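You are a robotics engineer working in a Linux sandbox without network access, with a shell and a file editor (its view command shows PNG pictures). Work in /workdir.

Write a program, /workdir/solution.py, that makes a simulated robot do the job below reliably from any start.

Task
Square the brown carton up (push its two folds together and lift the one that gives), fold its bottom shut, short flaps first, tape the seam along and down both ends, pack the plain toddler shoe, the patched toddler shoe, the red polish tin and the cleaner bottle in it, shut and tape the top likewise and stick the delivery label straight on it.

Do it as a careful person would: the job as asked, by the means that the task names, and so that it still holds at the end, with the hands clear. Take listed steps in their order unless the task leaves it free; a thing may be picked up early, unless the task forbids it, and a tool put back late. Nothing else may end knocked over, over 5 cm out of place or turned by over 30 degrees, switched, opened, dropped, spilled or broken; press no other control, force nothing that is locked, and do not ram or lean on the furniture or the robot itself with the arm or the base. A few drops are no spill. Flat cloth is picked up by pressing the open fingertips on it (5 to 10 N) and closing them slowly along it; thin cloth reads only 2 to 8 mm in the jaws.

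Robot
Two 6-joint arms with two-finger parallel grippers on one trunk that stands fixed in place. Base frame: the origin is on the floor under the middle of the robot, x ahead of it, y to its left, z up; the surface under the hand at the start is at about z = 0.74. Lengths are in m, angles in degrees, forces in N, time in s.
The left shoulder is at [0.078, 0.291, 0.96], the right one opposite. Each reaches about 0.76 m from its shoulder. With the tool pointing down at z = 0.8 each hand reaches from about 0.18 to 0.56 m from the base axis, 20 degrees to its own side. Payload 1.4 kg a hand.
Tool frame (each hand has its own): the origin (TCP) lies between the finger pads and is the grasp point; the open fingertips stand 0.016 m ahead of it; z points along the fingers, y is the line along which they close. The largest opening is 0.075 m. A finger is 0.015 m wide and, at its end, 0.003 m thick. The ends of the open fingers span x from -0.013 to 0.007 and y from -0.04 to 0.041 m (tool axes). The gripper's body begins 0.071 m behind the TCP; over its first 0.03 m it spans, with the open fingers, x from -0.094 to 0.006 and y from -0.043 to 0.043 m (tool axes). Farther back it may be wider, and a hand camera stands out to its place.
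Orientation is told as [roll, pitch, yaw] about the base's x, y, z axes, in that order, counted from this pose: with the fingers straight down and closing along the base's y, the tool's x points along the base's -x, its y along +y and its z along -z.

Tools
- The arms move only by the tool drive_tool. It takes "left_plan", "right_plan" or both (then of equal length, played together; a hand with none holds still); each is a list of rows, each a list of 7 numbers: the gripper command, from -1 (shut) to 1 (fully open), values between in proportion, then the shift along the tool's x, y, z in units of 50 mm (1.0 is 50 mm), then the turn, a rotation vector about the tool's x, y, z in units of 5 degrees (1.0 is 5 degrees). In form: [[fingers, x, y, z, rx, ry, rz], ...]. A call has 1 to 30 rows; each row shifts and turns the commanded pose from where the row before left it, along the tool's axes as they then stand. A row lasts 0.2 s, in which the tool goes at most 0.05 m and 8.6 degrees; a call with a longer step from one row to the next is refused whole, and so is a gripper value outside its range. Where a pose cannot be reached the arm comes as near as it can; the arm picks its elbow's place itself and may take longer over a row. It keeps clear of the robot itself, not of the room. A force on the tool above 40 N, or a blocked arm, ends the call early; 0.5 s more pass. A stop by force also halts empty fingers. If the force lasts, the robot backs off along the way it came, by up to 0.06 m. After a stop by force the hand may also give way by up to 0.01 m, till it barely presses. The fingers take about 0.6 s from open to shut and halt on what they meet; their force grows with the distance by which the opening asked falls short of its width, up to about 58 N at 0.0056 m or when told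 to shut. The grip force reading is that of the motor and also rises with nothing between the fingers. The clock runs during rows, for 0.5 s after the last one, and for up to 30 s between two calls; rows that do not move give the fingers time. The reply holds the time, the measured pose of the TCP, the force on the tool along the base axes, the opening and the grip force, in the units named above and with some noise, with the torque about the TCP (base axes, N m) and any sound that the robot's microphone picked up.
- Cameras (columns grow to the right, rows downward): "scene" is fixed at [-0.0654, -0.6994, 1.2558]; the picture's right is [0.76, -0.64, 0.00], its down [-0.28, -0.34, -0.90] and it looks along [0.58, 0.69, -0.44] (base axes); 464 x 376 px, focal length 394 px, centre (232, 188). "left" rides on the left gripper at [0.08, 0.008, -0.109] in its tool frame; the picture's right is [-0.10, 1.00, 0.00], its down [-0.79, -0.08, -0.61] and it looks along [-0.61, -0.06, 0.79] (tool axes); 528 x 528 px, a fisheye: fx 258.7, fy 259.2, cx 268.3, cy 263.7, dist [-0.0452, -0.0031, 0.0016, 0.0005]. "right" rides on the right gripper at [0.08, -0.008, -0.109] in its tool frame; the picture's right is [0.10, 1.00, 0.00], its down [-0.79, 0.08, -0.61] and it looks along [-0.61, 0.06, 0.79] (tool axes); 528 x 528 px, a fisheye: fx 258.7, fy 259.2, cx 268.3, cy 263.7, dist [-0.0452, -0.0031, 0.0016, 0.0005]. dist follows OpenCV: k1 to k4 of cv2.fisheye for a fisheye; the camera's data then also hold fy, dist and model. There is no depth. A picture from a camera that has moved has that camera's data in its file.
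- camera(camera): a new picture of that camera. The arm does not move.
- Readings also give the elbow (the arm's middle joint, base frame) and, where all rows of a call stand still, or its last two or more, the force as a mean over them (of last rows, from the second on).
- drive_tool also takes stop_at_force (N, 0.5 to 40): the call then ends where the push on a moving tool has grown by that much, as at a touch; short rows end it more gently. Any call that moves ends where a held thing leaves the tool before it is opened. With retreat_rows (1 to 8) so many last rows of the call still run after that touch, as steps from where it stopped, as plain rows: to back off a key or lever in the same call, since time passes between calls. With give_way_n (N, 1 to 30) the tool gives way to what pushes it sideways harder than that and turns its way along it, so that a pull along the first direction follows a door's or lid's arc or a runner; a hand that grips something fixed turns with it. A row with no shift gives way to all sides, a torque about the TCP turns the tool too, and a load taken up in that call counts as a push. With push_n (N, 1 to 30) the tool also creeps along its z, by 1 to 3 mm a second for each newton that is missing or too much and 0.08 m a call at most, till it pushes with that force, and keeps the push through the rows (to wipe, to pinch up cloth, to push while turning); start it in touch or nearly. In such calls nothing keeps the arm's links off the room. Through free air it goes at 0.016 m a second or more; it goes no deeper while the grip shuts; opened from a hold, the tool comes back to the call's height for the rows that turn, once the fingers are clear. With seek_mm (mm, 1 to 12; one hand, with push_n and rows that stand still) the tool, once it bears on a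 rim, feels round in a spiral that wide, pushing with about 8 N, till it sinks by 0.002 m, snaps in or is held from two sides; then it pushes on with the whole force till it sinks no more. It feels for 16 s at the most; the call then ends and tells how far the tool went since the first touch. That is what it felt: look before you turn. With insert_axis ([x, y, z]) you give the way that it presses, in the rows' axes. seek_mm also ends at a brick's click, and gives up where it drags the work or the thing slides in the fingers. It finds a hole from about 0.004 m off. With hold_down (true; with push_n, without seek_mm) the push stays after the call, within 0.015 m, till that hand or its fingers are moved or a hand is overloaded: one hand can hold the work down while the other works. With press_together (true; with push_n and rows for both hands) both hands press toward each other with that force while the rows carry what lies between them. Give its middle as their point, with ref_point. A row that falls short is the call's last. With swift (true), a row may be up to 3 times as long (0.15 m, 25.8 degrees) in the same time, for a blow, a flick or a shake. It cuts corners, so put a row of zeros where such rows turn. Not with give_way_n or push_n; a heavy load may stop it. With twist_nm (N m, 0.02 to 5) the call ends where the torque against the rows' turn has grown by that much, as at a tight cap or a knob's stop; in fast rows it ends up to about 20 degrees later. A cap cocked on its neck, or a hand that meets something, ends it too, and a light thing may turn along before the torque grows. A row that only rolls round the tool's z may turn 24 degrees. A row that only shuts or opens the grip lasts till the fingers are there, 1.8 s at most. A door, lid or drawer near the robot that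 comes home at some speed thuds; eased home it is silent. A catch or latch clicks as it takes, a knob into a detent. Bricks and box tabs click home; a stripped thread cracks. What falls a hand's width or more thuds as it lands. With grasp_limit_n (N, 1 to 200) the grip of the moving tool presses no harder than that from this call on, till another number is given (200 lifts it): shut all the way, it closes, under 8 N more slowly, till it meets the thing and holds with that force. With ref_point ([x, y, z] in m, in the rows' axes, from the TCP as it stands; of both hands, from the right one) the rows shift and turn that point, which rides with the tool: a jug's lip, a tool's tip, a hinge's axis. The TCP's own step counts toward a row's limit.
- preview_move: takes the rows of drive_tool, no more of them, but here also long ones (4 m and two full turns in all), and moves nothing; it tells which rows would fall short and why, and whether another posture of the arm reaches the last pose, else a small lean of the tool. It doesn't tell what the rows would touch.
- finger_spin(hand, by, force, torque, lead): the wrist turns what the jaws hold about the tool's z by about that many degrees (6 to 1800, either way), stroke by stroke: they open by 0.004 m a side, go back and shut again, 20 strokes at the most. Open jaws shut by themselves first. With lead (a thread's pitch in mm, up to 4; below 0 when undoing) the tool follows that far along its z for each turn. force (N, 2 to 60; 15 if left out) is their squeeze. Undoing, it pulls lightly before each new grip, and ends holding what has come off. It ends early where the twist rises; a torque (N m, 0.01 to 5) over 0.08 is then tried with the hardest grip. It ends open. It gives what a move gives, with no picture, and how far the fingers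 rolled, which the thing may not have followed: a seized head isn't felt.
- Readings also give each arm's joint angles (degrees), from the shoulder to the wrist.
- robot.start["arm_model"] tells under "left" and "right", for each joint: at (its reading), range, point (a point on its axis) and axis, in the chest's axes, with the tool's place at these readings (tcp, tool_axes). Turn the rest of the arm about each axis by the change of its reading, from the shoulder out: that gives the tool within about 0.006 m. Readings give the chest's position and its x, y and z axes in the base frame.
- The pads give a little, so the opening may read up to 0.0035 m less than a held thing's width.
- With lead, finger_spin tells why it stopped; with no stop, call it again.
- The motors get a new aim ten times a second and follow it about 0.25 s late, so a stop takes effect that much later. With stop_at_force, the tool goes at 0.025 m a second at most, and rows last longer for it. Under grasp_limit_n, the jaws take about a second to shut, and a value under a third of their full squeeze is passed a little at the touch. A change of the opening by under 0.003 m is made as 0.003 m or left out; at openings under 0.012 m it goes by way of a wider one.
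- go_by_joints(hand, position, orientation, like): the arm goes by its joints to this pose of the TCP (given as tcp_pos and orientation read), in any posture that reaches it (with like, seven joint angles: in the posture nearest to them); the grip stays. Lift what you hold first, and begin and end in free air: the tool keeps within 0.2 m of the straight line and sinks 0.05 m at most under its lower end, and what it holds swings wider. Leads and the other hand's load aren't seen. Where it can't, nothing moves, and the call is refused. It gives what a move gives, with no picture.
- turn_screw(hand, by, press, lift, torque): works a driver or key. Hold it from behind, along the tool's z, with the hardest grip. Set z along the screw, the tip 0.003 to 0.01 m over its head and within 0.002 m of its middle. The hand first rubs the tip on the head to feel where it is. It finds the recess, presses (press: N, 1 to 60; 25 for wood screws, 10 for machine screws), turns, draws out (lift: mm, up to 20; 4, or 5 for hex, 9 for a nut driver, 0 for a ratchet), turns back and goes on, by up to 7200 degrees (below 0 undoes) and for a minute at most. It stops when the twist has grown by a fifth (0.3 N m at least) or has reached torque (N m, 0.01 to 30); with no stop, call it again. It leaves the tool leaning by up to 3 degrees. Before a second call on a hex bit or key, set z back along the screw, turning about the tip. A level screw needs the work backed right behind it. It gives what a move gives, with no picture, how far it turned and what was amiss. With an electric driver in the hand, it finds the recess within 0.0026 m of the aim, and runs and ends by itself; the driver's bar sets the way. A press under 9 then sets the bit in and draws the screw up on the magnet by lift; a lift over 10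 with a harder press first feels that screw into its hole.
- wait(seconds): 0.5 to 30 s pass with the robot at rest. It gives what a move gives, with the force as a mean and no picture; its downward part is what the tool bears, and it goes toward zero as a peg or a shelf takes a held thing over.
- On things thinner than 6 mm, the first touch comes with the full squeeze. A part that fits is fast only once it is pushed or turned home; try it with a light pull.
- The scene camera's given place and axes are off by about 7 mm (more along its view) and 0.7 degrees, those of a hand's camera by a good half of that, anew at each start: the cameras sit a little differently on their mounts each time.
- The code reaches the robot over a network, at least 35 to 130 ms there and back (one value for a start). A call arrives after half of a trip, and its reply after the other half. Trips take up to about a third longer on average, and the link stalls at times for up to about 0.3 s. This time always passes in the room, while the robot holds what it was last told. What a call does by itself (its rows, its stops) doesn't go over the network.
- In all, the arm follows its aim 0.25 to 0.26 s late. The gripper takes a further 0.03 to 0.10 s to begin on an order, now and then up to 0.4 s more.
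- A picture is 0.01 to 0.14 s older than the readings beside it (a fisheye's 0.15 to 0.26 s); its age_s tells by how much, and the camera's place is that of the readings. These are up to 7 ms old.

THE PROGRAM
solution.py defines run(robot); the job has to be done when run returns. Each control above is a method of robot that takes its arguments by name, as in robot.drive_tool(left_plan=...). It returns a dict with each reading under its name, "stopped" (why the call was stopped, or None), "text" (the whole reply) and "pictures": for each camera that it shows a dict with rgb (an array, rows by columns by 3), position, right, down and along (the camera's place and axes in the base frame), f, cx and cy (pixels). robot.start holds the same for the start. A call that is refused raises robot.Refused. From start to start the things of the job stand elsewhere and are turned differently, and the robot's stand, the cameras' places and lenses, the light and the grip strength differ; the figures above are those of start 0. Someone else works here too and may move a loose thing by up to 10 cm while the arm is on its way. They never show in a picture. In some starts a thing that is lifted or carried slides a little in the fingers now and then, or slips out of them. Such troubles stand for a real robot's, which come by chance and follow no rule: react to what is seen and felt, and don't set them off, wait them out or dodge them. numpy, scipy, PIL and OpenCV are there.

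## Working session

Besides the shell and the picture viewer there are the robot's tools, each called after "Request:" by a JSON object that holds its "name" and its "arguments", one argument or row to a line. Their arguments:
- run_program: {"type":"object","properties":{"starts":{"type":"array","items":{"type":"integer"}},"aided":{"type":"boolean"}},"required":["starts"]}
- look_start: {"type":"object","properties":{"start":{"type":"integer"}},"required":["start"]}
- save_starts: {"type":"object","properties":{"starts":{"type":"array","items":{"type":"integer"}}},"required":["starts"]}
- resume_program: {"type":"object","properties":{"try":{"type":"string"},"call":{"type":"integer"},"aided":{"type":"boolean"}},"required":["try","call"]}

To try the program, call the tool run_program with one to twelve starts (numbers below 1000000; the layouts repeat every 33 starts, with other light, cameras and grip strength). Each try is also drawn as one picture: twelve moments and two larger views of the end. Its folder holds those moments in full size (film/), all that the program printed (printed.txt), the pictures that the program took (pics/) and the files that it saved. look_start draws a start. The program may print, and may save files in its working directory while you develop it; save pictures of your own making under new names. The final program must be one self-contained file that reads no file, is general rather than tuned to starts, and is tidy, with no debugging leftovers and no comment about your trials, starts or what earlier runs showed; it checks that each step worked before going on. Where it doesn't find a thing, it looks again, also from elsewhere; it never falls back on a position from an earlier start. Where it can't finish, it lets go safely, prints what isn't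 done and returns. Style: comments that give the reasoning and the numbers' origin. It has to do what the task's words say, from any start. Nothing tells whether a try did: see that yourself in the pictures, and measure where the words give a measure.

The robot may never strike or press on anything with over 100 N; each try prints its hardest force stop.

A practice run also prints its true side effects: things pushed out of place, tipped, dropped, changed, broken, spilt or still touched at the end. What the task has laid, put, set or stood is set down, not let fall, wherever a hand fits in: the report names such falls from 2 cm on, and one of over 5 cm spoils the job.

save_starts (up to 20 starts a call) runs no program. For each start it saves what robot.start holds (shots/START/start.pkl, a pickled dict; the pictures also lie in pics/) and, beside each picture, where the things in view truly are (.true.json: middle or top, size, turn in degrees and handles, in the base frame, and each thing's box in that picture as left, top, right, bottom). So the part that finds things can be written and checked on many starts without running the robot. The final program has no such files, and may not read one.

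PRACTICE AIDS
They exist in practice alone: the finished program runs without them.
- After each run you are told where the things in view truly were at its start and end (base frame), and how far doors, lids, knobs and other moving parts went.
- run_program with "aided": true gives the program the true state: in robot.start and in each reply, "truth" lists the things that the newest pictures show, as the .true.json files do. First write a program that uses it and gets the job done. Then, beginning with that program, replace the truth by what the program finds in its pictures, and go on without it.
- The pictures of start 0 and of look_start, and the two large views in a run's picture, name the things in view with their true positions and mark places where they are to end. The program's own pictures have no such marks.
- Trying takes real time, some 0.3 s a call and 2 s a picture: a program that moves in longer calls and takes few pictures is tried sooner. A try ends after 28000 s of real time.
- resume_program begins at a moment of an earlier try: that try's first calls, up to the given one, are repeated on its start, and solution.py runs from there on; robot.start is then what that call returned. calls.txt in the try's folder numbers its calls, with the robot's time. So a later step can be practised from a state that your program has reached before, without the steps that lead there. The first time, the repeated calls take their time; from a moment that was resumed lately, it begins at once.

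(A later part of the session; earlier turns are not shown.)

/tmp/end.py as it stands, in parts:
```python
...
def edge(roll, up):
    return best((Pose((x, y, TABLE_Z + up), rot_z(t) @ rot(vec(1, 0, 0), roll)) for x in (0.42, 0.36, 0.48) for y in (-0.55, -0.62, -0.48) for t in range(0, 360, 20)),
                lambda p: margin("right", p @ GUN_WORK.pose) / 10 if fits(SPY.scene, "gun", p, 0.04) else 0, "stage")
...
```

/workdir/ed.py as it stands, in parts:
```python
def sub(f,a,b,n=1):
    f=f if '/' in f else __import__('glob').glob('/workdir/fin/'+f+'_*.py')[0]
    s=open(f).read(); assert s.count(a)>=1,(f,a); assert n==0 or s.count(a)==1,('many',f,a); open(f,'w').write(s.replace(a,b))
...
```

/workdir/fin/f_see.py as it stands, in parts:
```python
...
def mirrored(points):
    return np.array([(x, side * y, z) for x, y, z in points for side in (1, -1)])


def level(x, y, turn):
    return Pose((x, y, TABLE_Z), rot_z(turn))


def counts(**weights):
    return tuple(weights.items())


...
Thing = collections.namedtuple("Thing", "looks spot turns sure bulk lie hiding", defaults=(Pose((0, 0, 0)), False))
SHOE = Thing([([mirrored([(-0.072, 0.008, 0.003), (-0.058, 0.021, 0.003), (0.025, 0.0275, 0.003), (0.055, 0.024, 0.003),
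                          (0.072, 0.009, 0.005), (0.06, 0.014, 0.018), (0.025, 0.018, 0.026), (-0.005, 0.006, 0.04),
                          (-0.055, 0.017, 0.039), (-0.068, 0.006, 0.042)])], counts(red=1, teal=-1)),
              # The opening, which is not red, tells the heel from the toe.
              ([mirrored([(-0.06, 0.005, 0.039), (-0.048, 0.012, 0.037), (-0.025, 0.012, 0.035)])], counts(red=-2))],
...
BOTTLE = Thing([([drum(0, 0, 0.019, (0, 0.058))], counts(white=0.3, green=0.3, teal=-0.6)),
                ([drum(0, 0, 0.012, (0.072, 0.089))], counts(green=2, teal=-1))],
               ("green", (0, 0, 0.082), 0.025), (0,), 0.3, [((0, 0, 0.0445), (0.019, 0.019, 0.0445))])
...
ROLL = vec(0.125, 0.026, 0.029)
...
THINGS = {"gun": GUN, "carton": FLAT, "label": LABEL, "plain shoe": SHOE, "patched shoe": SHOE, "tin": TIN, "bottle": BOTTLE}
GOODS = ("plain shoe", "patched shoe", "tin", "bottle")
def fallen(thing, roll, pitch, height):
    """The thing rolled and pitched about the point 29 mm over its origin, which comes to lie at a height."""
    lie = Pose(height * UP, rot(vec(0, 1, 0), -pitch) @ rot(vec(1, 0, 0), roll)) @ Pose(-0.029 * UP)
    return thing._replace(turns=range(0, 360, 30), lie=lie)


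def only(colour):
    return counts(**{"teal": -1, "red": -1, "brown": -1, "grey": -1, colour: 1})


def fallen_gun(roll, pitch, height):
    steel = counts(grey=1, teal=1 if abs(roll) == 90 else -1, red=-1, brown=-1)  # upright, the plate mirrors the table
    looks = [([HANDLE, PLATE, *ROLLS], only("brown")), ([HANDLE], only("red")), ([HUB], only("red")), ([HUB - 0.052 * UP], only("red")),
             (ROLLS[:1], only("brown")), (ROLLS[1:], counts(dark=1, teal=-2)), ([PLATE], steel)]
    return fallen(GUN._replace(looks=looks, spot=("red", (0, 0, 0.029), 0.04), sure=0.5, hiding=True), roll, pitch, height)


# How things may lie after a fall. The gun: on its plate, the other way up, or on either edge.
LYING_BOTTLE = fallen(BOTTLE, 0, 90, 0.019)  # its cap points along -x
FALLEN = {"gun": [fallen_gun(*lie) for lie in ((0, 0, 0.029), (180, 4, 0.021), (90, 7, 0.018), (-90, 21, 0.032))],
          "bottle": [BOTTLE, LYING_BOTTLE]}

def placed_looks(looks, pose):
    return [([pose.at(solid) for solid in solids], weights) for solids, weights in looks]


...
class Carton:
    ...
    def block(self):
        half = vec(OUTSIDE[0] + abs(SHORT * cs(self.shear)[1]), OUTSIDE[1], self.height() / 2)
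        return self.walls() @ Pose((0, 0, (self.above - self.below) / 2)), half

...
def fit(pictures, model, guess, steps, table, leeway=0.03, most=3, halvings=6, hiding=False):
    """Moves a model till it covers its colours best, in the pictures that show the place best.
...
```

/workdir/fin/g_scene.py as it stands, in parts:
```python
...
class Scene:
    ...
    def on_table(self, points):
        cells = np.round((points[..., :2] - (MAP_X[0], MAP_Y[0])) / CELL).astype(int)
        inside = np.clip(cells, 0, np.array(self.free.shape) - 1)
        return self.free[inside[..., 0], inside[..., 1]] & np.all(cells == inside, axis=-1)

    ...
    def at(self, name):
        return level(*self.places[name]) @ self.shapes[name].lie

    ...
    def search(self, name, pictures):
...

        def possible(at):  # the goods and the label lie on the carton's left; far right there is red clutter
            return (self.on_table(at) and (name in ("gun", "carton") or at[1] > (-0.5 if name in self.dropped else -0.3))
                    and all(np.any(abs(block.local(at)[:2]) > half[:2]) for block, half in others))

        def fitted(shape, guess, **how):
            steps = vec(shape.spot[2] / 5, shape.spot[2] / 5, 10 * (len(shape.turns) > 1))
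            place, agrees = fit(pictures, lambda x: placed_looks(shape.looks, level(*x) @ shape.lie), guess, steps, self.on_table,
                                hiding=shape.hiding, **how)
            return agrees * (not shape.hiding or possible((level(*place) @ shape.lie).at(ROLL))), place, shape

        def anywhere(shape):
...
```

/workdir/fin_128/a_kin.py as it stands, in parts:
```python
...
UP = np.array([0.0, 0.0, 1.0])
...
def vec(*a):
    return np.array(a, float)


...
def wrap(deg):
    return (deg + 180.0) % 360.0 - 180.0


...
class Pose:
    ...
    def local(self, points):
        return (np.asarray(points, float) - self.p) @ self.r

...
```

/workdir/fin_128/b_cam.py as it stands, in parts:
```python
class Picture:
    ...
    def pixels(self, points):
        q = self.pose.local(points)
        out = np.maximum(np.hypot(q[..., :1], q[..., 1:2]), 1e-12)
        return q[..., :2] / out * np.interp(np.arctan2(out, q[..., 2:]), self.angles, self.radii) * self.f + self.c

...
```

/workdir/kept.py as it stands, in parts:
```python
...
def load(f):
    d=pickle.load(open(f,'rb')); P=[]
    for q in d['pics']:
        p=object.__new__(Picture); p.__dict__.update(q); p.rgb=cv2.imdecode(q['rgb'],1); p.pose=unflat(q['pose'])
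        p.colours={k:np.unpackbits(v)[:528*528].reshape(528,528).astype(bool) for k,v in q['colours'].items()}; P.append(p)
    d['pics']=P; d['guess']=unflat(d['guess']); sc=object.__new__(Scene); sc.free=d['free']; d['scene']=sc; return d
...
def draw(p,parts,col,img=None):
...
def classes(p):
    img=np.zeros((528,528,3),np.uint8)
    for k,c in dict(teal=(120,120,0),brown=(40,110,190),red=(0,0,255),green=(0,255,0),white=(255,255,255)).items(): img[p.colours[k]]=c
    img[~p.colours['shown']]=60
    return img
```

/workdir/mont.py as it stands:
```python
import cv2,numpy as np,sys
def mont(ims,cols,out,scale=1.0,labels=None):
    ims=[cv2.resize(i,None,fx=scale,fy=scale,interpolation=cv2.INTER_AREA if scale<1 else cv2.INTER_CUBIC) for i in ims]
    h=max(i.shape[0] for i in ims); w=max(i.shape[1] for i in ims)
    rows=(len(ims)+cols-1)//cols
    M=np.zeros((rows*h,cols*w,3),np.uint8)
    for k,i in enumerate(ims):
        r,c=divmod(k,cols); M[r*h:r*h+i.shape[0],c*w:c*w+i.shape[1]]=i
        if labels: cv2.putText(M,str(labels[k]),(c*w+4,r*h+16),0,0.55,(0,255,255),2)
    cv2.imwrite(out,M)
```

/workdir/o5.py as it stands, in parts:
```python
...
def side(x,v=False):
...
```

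```bash
cd /workdir && for f in runs/*/log.txt; do n=$(grep -c "left the tool" $f); if [ $n -gt 0 ]; then awk -v r=$(basename $(dirname $f)) '/^== /{step=$0} /^TROUBLE.*left the tool/{print r, "|", substr(step,1,45); flag=1; next} flag && /search/{print "      ", $0; flag=0}' $f; fi; done 2>/dev/null | cut -c1-120 | tail -80
```

```text
094_start3 | == 14 pack the tin  call 407 t728 cpu33
094_start4 | == 12 pack the plain shoe  call 350 t626 cpu3
095_start3 | == 14 pack the tin  call 407 t729 cpu1
          search tin 0.526 0.156 -22 off 2 8 0 q0.56
097_start4 | == 15 pack the bottle  call 472 t833 cpu45
          search bottle 0.421 -0.054 -45 off 1 1 0 q0.97
097_start8 | == 12 pack the plain shoe  call 453 t831 cpu3
          search plain shoe 0.409 -0.088 34 off 14 9 -0 q0.84
099_start11 | == 22 put the tape gun back  call 779 t1389 c
          search gun 0.314 -0.709 18 off 6 5 -1 q0.81
101_start21 | == 9 tape the bottom  call 237 t400 cpu27
          search gun 0.686 -0.397 -8 off -53 70 -142 tilt 90 q0.35
101_start25 | == 1 put the tape gun aside  call 56 t75 cpu2
          search gun 0.270 -0.541 18 off -1 -2 -0 q0.76
101_start3 | == 9 tape the bottom  call 224 t380 cpu29
          search gun 0.405 0.353 50 off 280 273 -180 q0.00
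101_start9 | == 9 tape the bottom  call 224 t369 cpu29
          search gun 0.317 -0.682 44 off -8 4 0 q0.73
106_start26 | == 14 pack the tin  call 434 t752 cpu35
          search tin 0.598 0.123 0 off 2 -3 0 q0.83
107_start28 | == 14 pack the tin  call 433 t762 cpu34
          search tin 0.533 -0.014 0 off 2 4 0 q0.91
107_start3 | == 9 tape the bottom  call 229 t387 cpu27
          search gun 0.442 -0.574 -104 off 74 88 -157 q0.71
107_start30 | == 9 tape the bottom  call 266 t429 cpu27
          search gun 0.337 -0.465 -30 off -192 152 -165 tilt 176 q0.11
107_start31 | == 1 put the tape gun aside  call 59 t77 cpu2
          search gun 0.383 -0.612 35 off 5 6 -0 q0.80
114_start34 | == 2 put the goods aside  call 76 t123 cpu21
          search tin 0.553 -0.008 0 q0.83 
114_start43 | == 15 pack the patched shoe  call 376 t720 cp
          search patched shoe 0.415 -0.063 34 q0.50 
114_start43 | == 15 pack the patched shoe  call 427 t792 cp
          search patched shoe 0.513 -0.057 27 q0.29 
117_start75 | == 15 pack the patched shoe  call 351 t671 cp
          search patched shoe 0.403 0.090 7 q0.49 
117_start75 | == 16 pack the tin  call 430 t788 cpu36
          search tin 0.425 -0.062 0 q0.82 
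117_start85 | == 17 pack the bottle  call 390 t735 cpu42
          search bottle 0.422 -0.061 0 q0.83 
117_start85 | == 23 tape the top  call 847 t1531 cpu61
          search gun 0.232 -0.726 40 q0.84 
126_start1008 | == 27 put the tape gun back  call 638 t1204 c
          search gun 0.343 -0.665 38 q0.76 
126_start1026 | == 14 pack the plain shoe  call 308 t605 cpu3
          search plain shoe 0.415 -0.045 31 q0.52 
126_start1026 | == 16 pack the tin  call 436 t804 cpu39
          search tin 0.510 0.146 0 q0.86 
126_start1030 | == 16 pack the tin  call 385 t735 cpu40
          search tin 0.438 -0.052 0 q0.83 
126_start1065 | == 15 pack the patched shoe  call 342 t659 cp
          search patched shoe 0.413 -0.065 38 q0.50 
126_start1094 | == 15 pack the patched shoe  call 360 t687 cp
          search patched shoe 0.322 0.159 2 q0.54 
126_start1095 | == 15 pack the patched shoe  call 371 t710 cp
          search patched shoe 0.353 0.115 14 q0.54 
126_start112 | == 2 put the goods aside  call 76 t123 cpu22
          search bottle 0.630 0.183 280 q0.56 [1. 0. 0.]
126_start112 | == 14 pack the plain shoe  call 360 t693 cpu3
          search plain shoe 0.412 0.135 115 q0.55 
126_start112 | == 14 pack the plain shoe  call 389 t730 cpu4
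          search plain shoe 0.472 -0.024 61 q0.56 
130_start200 | == 15 pack the patched shoe  call 352 t668 cp
137_start201 | == 17 pack the bottle  call 481 t838 cpu45
          search bottle 0.406 -0.054 0 off 2 6 0 q0.86 
137_start202 | == 16 pack the tin  call 446 t773 cpu49
          search tin 0.277 0.380 0 off 3 7 0 q0.85 
137_start203 | == 15 pack the patched shoe  call 450 t767 cp
          search patched shoe 0.430 0.011 9 off -5 3 -178 tilt 170 q0.08 
```

```bash
cd /workdir && cat show.py; ls runs/137_start203 runs/137_start203/pics | head -20; ls runs/137_start203/pics | wc -l; cat kept.py
```

```text
import sys,glob,os
from mont import *
# show.py run [pattern|indices...] 
run=sorted(glob.glob('runs/*'+sys.argv[1]+'*'))[-1] if sys.argv[1]!='-' else max(glob.glob('runs/*'),key=os.path.getmtime)
fs=[f for f in sorted(glob.glob(run+'/pics/*.png')) if not os.path.basename(f).startswith('000')]
a=sys.argv[2:]
cols=int(a[0]) if a else 4; sc=float(a[1]) if len(a)>1 else 0.8
if len(a)>2:
    if a[2] in('scene','left','right'): fs=[f for f in fs if a[2] in f]; a=a[1:]
    if len(a)>2: fs=eval('fs['+a[2]+']') if ':' in a[2] else [fs[int(i)] for i in a[2].split(',')]
print(run,len(fs))
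mont([cv2.imread(f) for f in fs],cols,'v/m1.png',sc,[os.path.basename(f)[:-4] for f in fs])
runs/137_start203:
calls.txt
film
film.png
fit_062_gun.pkl
fit_067_gun.pkl
fit_080_tin.pkl
fit_085_tin.pkl
fit_098_carton.pkl
fit_109_carton.pkl
fit_145_carton.pkl
fit_161_carton.pkl
fit_192_carton.pkl
fit_208_carton.pkl
fit_247_carton.pkl
fit_250_gun.pkl
fit_255_gun.pkl
fit_263_held_gun.pkl
fit_317_carton.pkl
fit_333_carton.pkl
356
# kept.py: load fits saved by keep(); draw overlays
import glob,pickle,sys,os
from mont import mont
src=''.join(open(f).read() for f in sorted(glob.glob('/workdir/fin/[a-z]_*.py')))
spy=open('/workdir/dev/spy.py').read().replace('open("log.txt", "w")','open("/dev/null","w")')
exec(src+spy); DRY=True
def load(f):
    d=pickle.load(open(f,'rb')); P=[]
    for q in d['pics']:
        p=object.__new__(Picture); p.__dict__.update(q); p.rgb=cv2.imdecode(q['rgb'],1); p.pose=unflat(q['pose'])
        p.colours={k:np.unpackbits(v)[:528*528].reshape(528,528).astype(bool) for k,v in q['colours'].items()}; P.append(p)
    d['pics']=P; d['guess']=unflat(d['guess']); sc=object.__new__(Scene); sc.free=d['free']; d['scene']=sc; return d
def true_carton(d):
    T=d['truth']; g=d['guess']
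    if 'brown carton' not in T: return None
    th=next((T[n]['now'] for n in('left wall','right wall') if n in T),None)
    if th is None and 'back wall' in T: th=180-T['back wall']['now']
    f=T['brown carton']; c=np.array(f['centre'][:2])
    if 'back wall' in T: mid=(c+T['back wall']['centre'][:2])/2
    else: return None
    return vec(*mid, f['yaw']+180*round((g.place[2]-f['yaw'])/180), 90-th)
def draw(p,parts,col,img=None):
    img=p.rgb[...,::-1].copy() if img is None else img
    for solids,_ in parts:
        for s in solids:
            try: h=spatial.ConvexHull(s,qhull_options='QJ')
            except Exception: continue
            E={tuple(sorted(e)) for t in h.simplices for e in itertools.combinations(t,2)} if len(s)>8 else [(i,j) for i in range(len(s)) for j in range(i) if bin(i^j).count('1')==1]
            for i,j in E: cv2.polylines(img,[np.round(16*p.pixels(np.linspace(s[i],s[j],8))).astype(np.int32)],False,col,1,cv2.LINE_AA,4)
    return img
def classes(p):
    img=np.zeros((528,528,3),np.uint8)
    for k,c in dict(teal=(120,120,0),brown=(40,110,190),red=(0,0,255),green=(0,255,0),white=(255,255,255)).items(): img[p.colours[k]]=c
    img[~p.colours['shown']]=60
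    return img
```

```bash
cd /workdir && ls runs/137_start203/ | grep -E "fit_(48|49|50|51)"; cat > t_shoe.py <<'E'
from kept import *
d=load(sorted(glob.glob('runs/137_start203/fit_49*shoe*'))[-1])
print(len(d['pics']), d['truth'].get('patched toddler shoe'))
ims=[]
for p in d['pics']:
    c=p.pixels(vec(0.435,0.008,0.756)[None])[0].astype(int)
    for im in (p.rgb[...,::-1],classes(p)):
        im=cv2.copyMakeBorder(np.ascontiguousarray(im),100,100,100,100,cv2.BORDER_CONSTANT)
        ims.append(cv2.resize(im[c[1]:c[1]+200,c[0]:c[0]+200],None,fx=2,fy=2,interpolation=cv2.INTER_CUBIC))
mont(ims,4,'v/m1.png',1.0)
E
python3 t_shoe.py
```

```text
fit_483_carton.pkl
fit_489_patched_shoe.pkl
fit_492_patched_shoe.pkl
fit_495_patched_shoe.pkl
fit_498_patched_shoe.pkl
5 {'name': 'patched toddler shoe', 'centre': [0.435, 0.008, 0.756], 'size': [0.055, 0.144, 0.042], 'yaw': 97.0, 'tilt': 170, 'foot_top_z': [0.723, 0.79]}
```

View /workdir/v/m1.png

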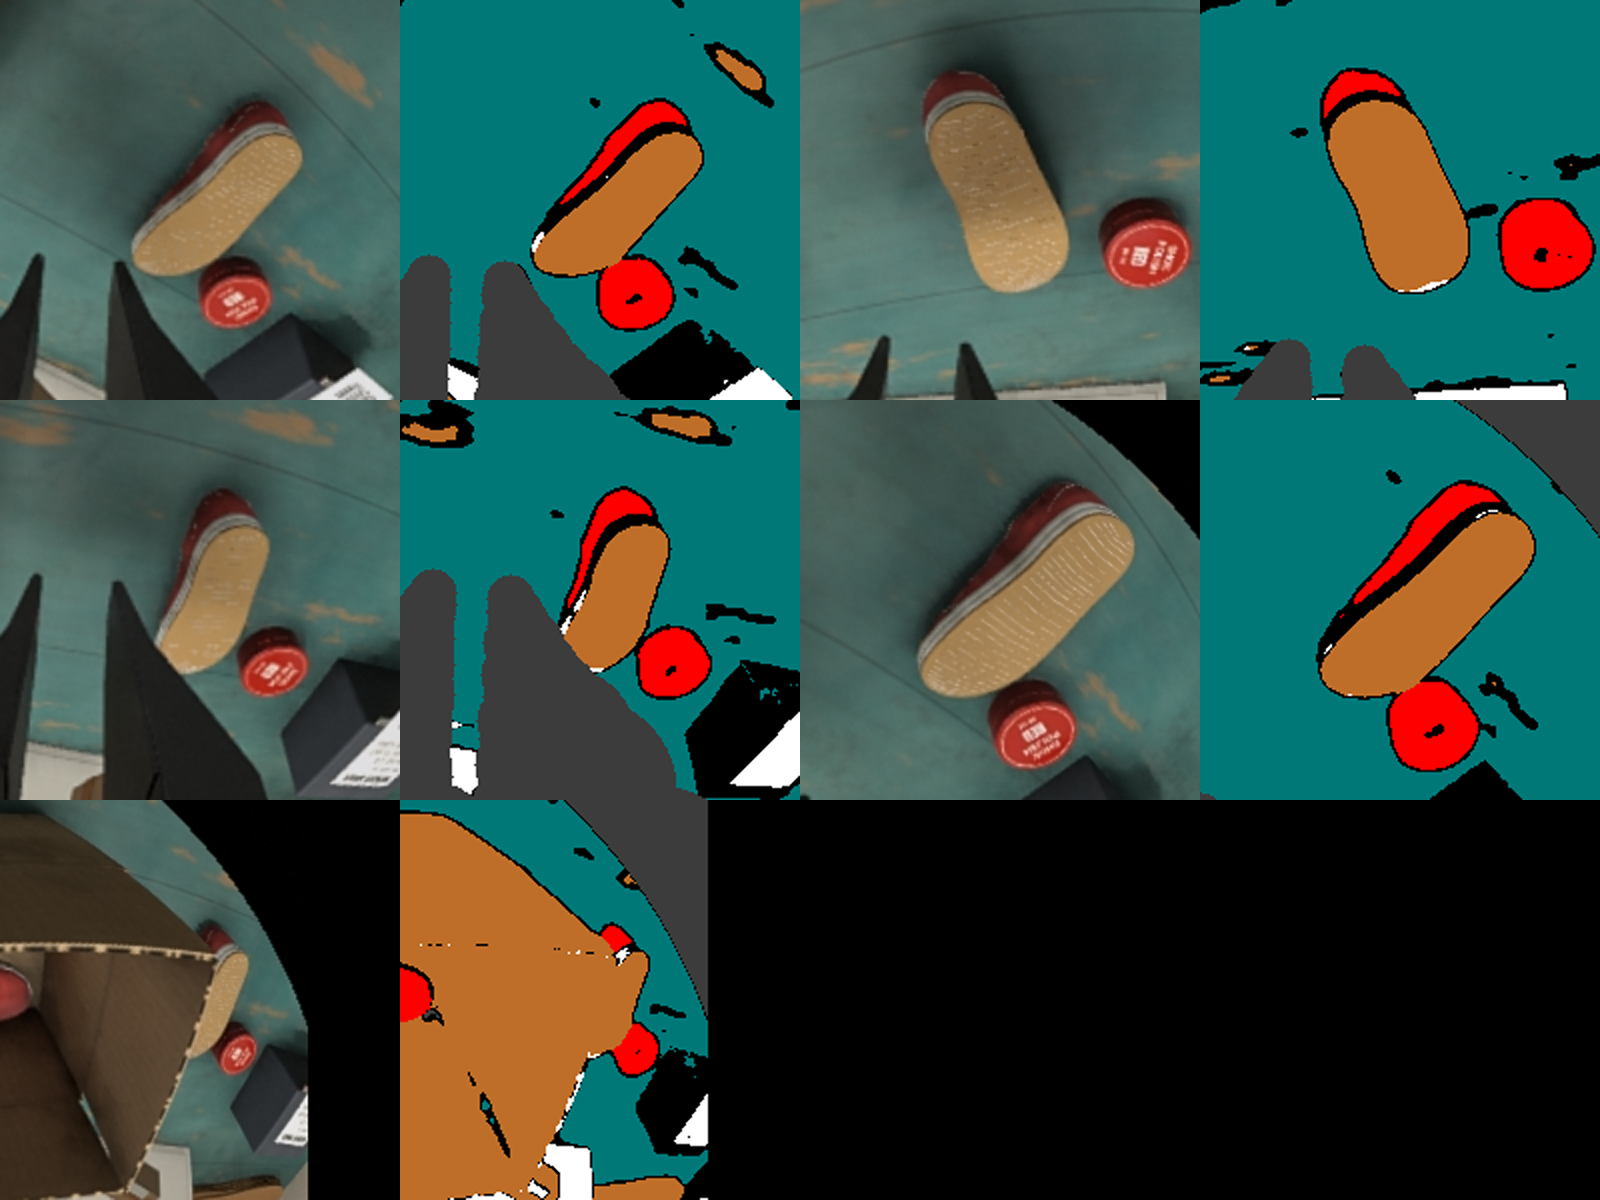

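```bash
cd /workdir && sed -n 1,59p fin/f_see.py; cat fin/c_shape.py
```

```text
def sort_colours(picture, table, arms):
    """Gives the picture its map of colours, told from the table's own tint; the robot's arms count as none.

    From the table's tint, greys lie at (0.33, 0), card at (0.52, -0.28), red at (1.2, -0.05) and the
    bottle's cap at (-0.3, -0.55); the limits lie between these.
    """
    u, v = np.moveaxis(tints(picture) - table, -1, 0)
    light = cv2.GaussianBlur(picture.rgb[..., 1].astype(np.float32), (0, 0), 0.7)
    hidden = np.zeros(u.shape, np.uint8)
    away = np.linalg.norm(arms[:, :3] - picture.pose.p, axis=1)
    ahead = (picture.pose.local(arms[:, :3])[:, 2] > 0.2 * away) & (away > 2 * arms[:, 3])
    for at, size in zip(picture.pixels(arms[ahead, :3]), (arms[ahead, 3] + 0.005) / away[ahead] * picture.f[0]):
        cv2.circle(hidden, tuple(at.astype(int).tolist()), int(1.1 * size), 1, -1)
    lit = picture.rgb.max(axis=-1) > 20
    teal = lit & (u < 0.17) & (abs(v + 0.02) < 0.13)
    red = lit & (u > 0.65) & (v > 0.06 - 0.3 * u)
    brown = lit & (u > 0.36) & (v < -0.17) & ~red
    green = lit & (u < 0.12) & (v < -0.22)
    bare = np.median(light[teal]) if teal.any() else 100
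    grey = (abs(u - 0.33) < 0.14) & (abs(v) < 0.17)
    white = grey & (light > 1.35 * bare) & (hidden == 0)
    dark = (light < 1.1 * bare) & (light > 8) & (hidden == 0)
    # Scuffed paint lies on the line from the table's tint toward (0.33, -0.1).
    paint = ndimage.binary_opening(lit & (u < 0.25) & (abs(v + 0.3 * np.maximum(u, 0)) < 0.06) & (hidden == 0), np.ones((3, 3)))
    picture.colours = {"teal": teal, "paint": paint, "red": red, "brown": brown, "green": green, "white": white, "paper": white,
                       "grey": lit & grey, "dark": dark, "rest": lit & ~red, "shown": (hidden == 0) & (light > 8)}


# The room's walls are brown and white, too: these colours tell of the carton and the label only where the table is behind.
ONLY_OVER_TABLE = {"brown", "paper", "grey"}


class View:
    """One place of a picture as a pinhole camera would see it, so that straight edges are straight."""

    HALF = 110  # pixels

    def __init__(self, picture, centre, radius, table):
        ray = centre - picture.pose.p
        self.picture, self.pose = picture, Pose(picture.pose.p, tool_axes(ray, picture.pose.r[:, 0]))
        self.f = self.HALF / math.tan(math.asin(min(radius / np.linalg.norm(ray), 0.88)))
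        across = (np.arange(2 * self.HALF + 1) - self.HALF) / self.f
        x, y = np.meshgrid(across, across)
        rays = np.stack([x, y, np.ones_like(x)], axis=-1) @ self.pose.r.T
        self.at = picture.pixels(self.pose.p + rays).astype(np.float32)
        self.over_table = table(self.pose.p + rays * (TABLE_Z - self.pose.p[2]) / np.minimum(rays[..., 2:], -1e-3))
        self.maps = {}

    def worth(self, weights):
        """What each pixel tells for a part whose colours count by these weights."""
        if weights not in self.maps:
            self.maps[weights] = sum(weight * (self.over_table if name in ONLY_OVER_TABLE else 1) * cv2.remap(
                self.picture.colours[name].astype(np.float32), self.at[..., 0], self.at[..., 1], cv2.INTER_LINEAR)
                for name, weight in weights).astype(np.float32)
        return self.maps[weights]

    def outline(self, solids):


def line_of_balls(a, b, radius, step=None):
    count = 2 + int(np.linalg.norm(np.subtract(b, a)) / (step or radius))
    balls = np.full((count, 4), radius)
    balls[:, :3] = a + np.arange(count)[:, None] / (count - 1) * np.subtract(b, a)
    return balls


@functools.lru_cache
def finger_balls(opening):
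    """The two fingers, as balls (x, y, z, radius) in the tool frame. Each is a wedge, measured in the pictures."""
    balls = []
    for z, back, front, thick in ((0.0145, -0.007, 0.0, 0.003), (0.007, -0.014, 0.001, 0.0045), (0.0, -0.021, 0.002, 0.006),
                                  (-0.01, -0.031, 0.004, 0.008), (-0.02, -0.041, 0.005, 0.011),
                                  (-0.03, -0.051, 0.006, 0.015), (-0.04, -0.062, 0.008, 0.02), (-0.053, -0.09, 0.01, 0.026)):
        for side in (-1, 1):
            y = side * (opening + thick) / 2
            balls.append(line_of_balls((back + thick / 2, y, z), (front - thick / 2, y, z), thick / 2, 0.012))
    return np.vstack(balls)


BODY_BALLS = np.vstack([line_of_balls((-0.088, y, -0.078), (-0.002, y, -0.078), 0.014, 0.018) for y in (-0.033, -0.011, 0.011, 0.033)]
                       + [line_of_balls((-0.044, 0, -0.11), (-0.044, 0, -0.175), 0.03, 0.02),  # the gripper's motor
                          line_of_balls((-0.01, 0, -0.11), (0.07, 0, -0.12), 0.008, 0.015), [[0.08, 0, -0.12, 0.02]]])  # camera


def placed(pose, balls):
    return np.column_stack([pose.at(balls[:, :3]), balls[:, 3]])


def balls_at(hand, q, opening, held=np.zeros((0, 4))):
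    """The arm from the elbow on, the hand and what it holds, at joint angles q, in the base frame."""
    (shoulder, elbow, pitch, wrist, tcp), r = arm_frames(hand, q)
    motor = wrist + 0.06 * cross(unit(wrist - pitch), unit(cross(UP, shoulder - arm_base(hand))))
    return np.vstack([placed(Pose(tcp, r), np.vstack([finger_balls(round(opening, 3)), BODY_BALLS, held])),
                      line_of_balls(elbow, pitch, 0.04), line_of_balls(pitch, motor, 0.033), line_of_balls(wrist, motor, 0.032)])


def hand_balls(hand, pose, opening, *held):
    return balls_at(hand, joints_for(hand, pose), opening, *held)


def gap_between(a, b):
    return float(np.min(spatial.distance.cdist(a[:, :3], b[:, :3]) - a[:, 3:] - b[:, 3]))


def gap_to_block(balls, block, half):
    out = np.abs(block.local(balls[:, :3])) - half
    return float(np.min(np.linalg.norm(np.maximum(out, 0), axis=1) + np.minimum(out.max(axis=1), 0) - balls[:, 3]))


def block_balls(block, half):
    """Balls that fill a box."""
    radius = max(min(half), 0.012)
    spans = [np.linspace(-1, 1, 2 + int(1.5 * (h - radius) / radius)) * (h - radius) if h > radius else (0,) for h in half]
    return np.array([(*block.at(middle), radius) for middle in itertools.product(*spans)])
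```

```bash
cd /workdir && cp -r fin fin_137 && cat ed.py && python3 - <<'E'
from ed import *
sub('f','''SHOE = Thing([([mirrored([(-0.072, 0.008, 0.003), (-0.058, 0.021, 0.003), (0.025, 0.0275, 0.003), (0.055, 0.024, 0.003),
                          (0.072, 0.009, 0.005), (0.06, 0.014, 0.018), (0.025, 0.018, 0.026), (-0.005, 0.006, 0.04),
                          (-0.055, 0.017, 0.039), (-0.068, 0.006, 0.042)])], counts(red=1, teal=-1)),
''','''SOLE = mirrored([(-0.072, 0.008, 0), (-0.058, 0.021, 0), (0.025, 0.0275, 0), (0.055, 0.024, 0), (0.072, 0.009, 0)])
UPPER = mirrored([(0.06, 0.014, 0.018), (0.045, 0.016, 0.021), (0.025, 0.018, 0.026), (-0.005, 0.006, 0.04), (-0.055, 0.017, 0.039),
                  (-0.068, 0.006, 0.042)])
SHOE = Thing([([np.vstack([SOLE + 0.003 * UP, UPPER])], counts(red=1, teal=-1)),
''')
sub('f','''# How things may lie after a fall. The gun: on its plate, the other way up, or on either edge.
LYING_BOTTLE = fallen(BOTTLE, 0, 90, 0.019)  # its cap points along -x
FALLEN = {"gun": [fallen_gun(*lie) for lie in ((0, 0, 0.029), (180, 4, 0.021), (90, 7, 0.018), (-90, 21, 0.032))],
''','''def fallen_shoe(roll, pitch, height):
    welt = SOLE + 0.009 * UP  # up to here it is white
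    looks = [SHOE.looks[0], ([SOLE], only("brown")), ([np.vstack([SOLE, welt])], only("grey")), ([np.vstack([welt, UPPER])], only("red"))]
    spot = ("brown", (0, 0, 0), 0.06) if roll == 180 else SHOE.spot
    return fallen(SHOE._replace(looks=looks, spot=spot, sure=0.4, hiding=True), roll, pitch, height)


# How things may lie after a fall. The gun and the shoes: as they should, the other way up, or on either side.
LYING_BOTTLE = fallen(BOTTLE, 0, 90, 0.019)  # its cap points along -x
FALLEN = {"gun": [fallen_gun(*lie) for lie in ((0, 0, 0.029), (180, 4, 0.021), (90, 7, 0.018), (-90, 21, 0.032))],
          **dict.fromkeys(GOODS[:2], [fallen_shoe(*lie) for lie in ((0, 0, 0.029), (180, -10, 0.008), (100, 0, 0.02), (-100, 0, 0.02))]),
''')
sub('g','''        def possible(at):  # the goods and the label lie on the carton's left; far right there is red clutter
            return (self.on_table(at) and (name in ("gun", "carton") or at[1] > (-0.5 if name in self.dropped else -0.3))
                    and all(np.any(abs(block.local(at)[:2]) > half[:2]) for block, half in others))
''','''        def vacant(at):
            return all(np.any(abs(block.local(at)[:2]) > half[:2]) for block, half in others)

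        def possible(at):  # the goods and the label lie on the carton's left; far right there is red clutter
            return self.on_table(at) and vacant(at) and (name in ("gun", "carton") or at[1] > (-0.5 if name in self.dropped else -0.3))
''')
sub('g','''            return agrees * (not shape.hiding or possible((level(*place) @ shape.lie).at(ROLL))), place, shape
''','''            middle = (level(*place) @ shape.lie).at(THINGS[name].spot[1])
            return agrees * (possible(middle) if shape.hiding else vacant(middle)), place, shape
''')
E
cat > t_shoe.py <<'E'
from kept import *
import time
def test(f,show=False):
    d=load(f); name='patched shoe' if 'patched' in f else 'plain shoe'; T=d['truth'].get(name.replace(' ',' toddler '))
    if not T: return
    P=d['pics'][:2]; out=[]; t0=time.time()
    for sh in FALLEN[name]:
        r=[]
        for turn in sh.turns:
            g=(*(np.array(T['centre'][:2])+0.01),turn)
            r.append(fit(P,lambda x:placed_looks(sh.looks,level(*x)@sh.lie),g,vec(.012,.012,10),d['scene'].on_table,hiding=True,leeway=0.05,halvings=3))
        r.sort(key=lambda a:-a[1]); x,q=fit(P,lambda x:placed_looks(sh.looks,level(*x)@sh.lie),r[0][0],vec(.012,.012,10),d['scene'].on_table,hiding=True)
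        out.append((q,x,sh))
    q,x,sh=max(out,key=lambda o:o[0]); at=level(*x)@sh.lie
    print(f[5:],len(P),'tilt',T.get('tilt',0),'q',[round(o[0],2) for o in out],'off',np.round(1000*(at.at((0,0,0.021))-T['centre'])),round(wrap(x[2]-T['yaw']-90)),'%.1fs'%(time.time()-t0))
    ims=[]
    for p in P:
        c=p.pixels(np.array(T['centre'])[None])[0].astype(int)
        for im in (draw(p,placed_looks(sh.looks[1:2]+sh.looks[3:],at),(0,255,0)),classes(p)):
            im=cv2.copyMakeBorder(np.ascontiguousarray(im),100,100,100,100,cv2.BORDER_CONSTANT)
            ims.append(cv2.resize(im[c[1]:c[1]+200,c[0]:c[0]+200],None,fx=1.5,fy=1.5,interpolation=cv2.INTER_CUBIC))
    return ims
ims=[]
for pat in sys.argv[1:]:
    for f in sorted(glob.glob('runs/'+pat)):
        if 'packed' not in f: ims+=test(f) or []
mont(ims[:16],4,'v/m1.png',1.0)
E
python3 t_shoe.py '137_start203/fit_492*shoe*' '137_start203/fit_4[0-6]*shoe*' '137_start20[12]/fit*shoe*'
```

```text
def sub(f,a,b,n=1):
    f=f if '/' in f else __import__('glob').glob('/workdir/fin/'+f+'_*.py')[0]
    s=open(f).read(); assert s.count(a)>=1,(f,a); assert n==0 or s.count(a)==1,('many',f,a); open(f,'w').write(s.replace(a,b))
def cut(f,a,b,new):
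    """replace from the start of a up to (not including) b"""
    f=f if '/' in f else __import__('glob').glob('/workdir/fin/'+f+'_*.py')[0]
    s=open(f).read(); assert s.count(a)==1,(f,a,s.count(a)); i=s.index(a); j=s.index(b,i+1) if b else len(s); open(f,'w').write(s[:i]+new+s[j:])
137_start203/fit_492_patched_shoe.pkl 2 tilt 170 q [np.float64(0.07), np.float64(0.82), np.float64(-0.0), np.float64(0.01)] off [-11.   1.  -0.] 178 2.2s
137_start203/fit_403_patched_shoe.pkl 1 tilt 0 q [np.float64(-0.49), 0.0, 0.0, 0.0] off [182.  66.  -5.] -48 1.4s
137_start203/fit_422_patched_shoe.pkl 1 tilt 0 q [np.float64(-0.03), 0.0, np.float64(-0.05), np.float64(0.06)] off [34. 28.  0.] 11 1.3s
137_start203/fit_427_patched_shoe.pkl 1 tilt 0 q [np.float64(-0.41), 0.0, 0.0, 0.0] off [222. 303.  -5.] -149 1.4s
137_start203/fit_459_patched_shoe.pkl 1 tilt 0 q [np.float64(-0.0), 0.0, np.float64(-0.09), np.float64(0.05)] off [39. 28.  0.] 6 1.3s
137_start203/fit_464_patched_shoe.pkl 1 tilt 0 q [np.float64(-0.43), 0.0, np.float64(-0.27), 0.0] off [210. 315.  -5.] -152 1.3s
137_start201/fit_346_plain_shoe.pkl 1 tilt 0 q [np.float64(0.46), np.float64(-1.01), np.float64(0.19), np.float64(0.34)] off [-1. 10.  0.] 176 1.3s
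137_start201/fit_351_plain_shoe.pkl 1 tilt 0 q [np.float64(0.35), 0.0, np.float64(0.34), np.float64(0.1)] off [-2.  6.  0.] 177 1.5s
137_start201/fit_371_plain_shoe.pkl 1 tilt 0 q [np.float64(0.14), 0.0, np.float64(0.02), np.float64(0.19)] off [54. 31.  0.] 6 1.2s
137_start201/fit_376_plain_shoe.pkl 1 tilt 0 q [np.float64(-0.15), 0.0, np.float64(-0.07), np.float64(-0.08)] off [240. 261.  -5.] -179 1.2s
137_start201/fit_392_patched_shoe.pkl 1 tilt 0 q [np.float64(0.04), 0.0, np.float64(0.3), np.float64(0.14)] off [ 1. 19.  0.] 173 1.1s
137_start201/fit_397_patched_shoe.pkl 1 tilt 0 q [np.float64(-0.17), 0.0, 0.0, 0.0] off [255.  -1.  -5.] 131 1.4s
137_start201/fit_416_patched_shoe.pkl 1 tilt 0 q [np.float64(-0.02), 0.0, np.float64(-0.1), np.float64(0.08)] off [50. 34.  0.] 6 1.4s
137_start201/fit_421_patched_shoe.pkl 1 tilt 0 q [np.float64(-0.17), 0.0, np.float64(-0.05), 0.0] off [189. 297.  -5.] -149 1.3s
137_start202/fit_360_plain_shoe.pkl 1 tilt 0 q [np.float64(0.2), 0.0, np.float64(0.11), np.float64(0.11)] off [46. -2.  0.] -5 1.4s
137_start202/fit_365_plain_shoe.pkl 1 tilt 0 q [np.float64(-0.09), 0.0, np.float64(0.1), 0.0] off [45. 29.  0.] -161 1.2s
137_start202/fit_384_plain_shoe.pkl 1 tilt 0 q [np.float64(0.13), 0.0, np.float64(-0.05), np.float64(0.16)] off [57. 24.  0.] 2 1.4s
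137_start202/fit_389_plain_shoe.pkl 1 tilt 0 q [np.float64(-0.49), 0.0, np.float64(-0.07), np.float64(-0.2)] off [291. 291.  -5.] -148 1.4s
137_start202/fit_405_patched_shoe.pkl 1 tilt 0 q [np.float64(-0.01), 0.0, np.float64(0.1), np.float64(0.08)] off [ 2. 14.  0.] 175 1.3s
137_start202/fit_410_patched_shoe.pkl 1 tilt 0 q [np.float64(-0.19), 0.0, 0.0, 0.0] off [279. -31.  -5.] 158 1.1s
137_start202/fit_429_patched_shoe.pkl 1 tilt 0 q [np.float64(-0.06), 0.0, np.float64(0.1), np.float64(0.07)] off [41. 45.  0.] 5 1.1s
137_start202/fit_434_patched_shoe.pkl 1 tilt 0 q [np.float64(-0.7), 0.0, np.float64(-0.06), 0.0] off [252. 303.  -5.] 176 1.2s
```

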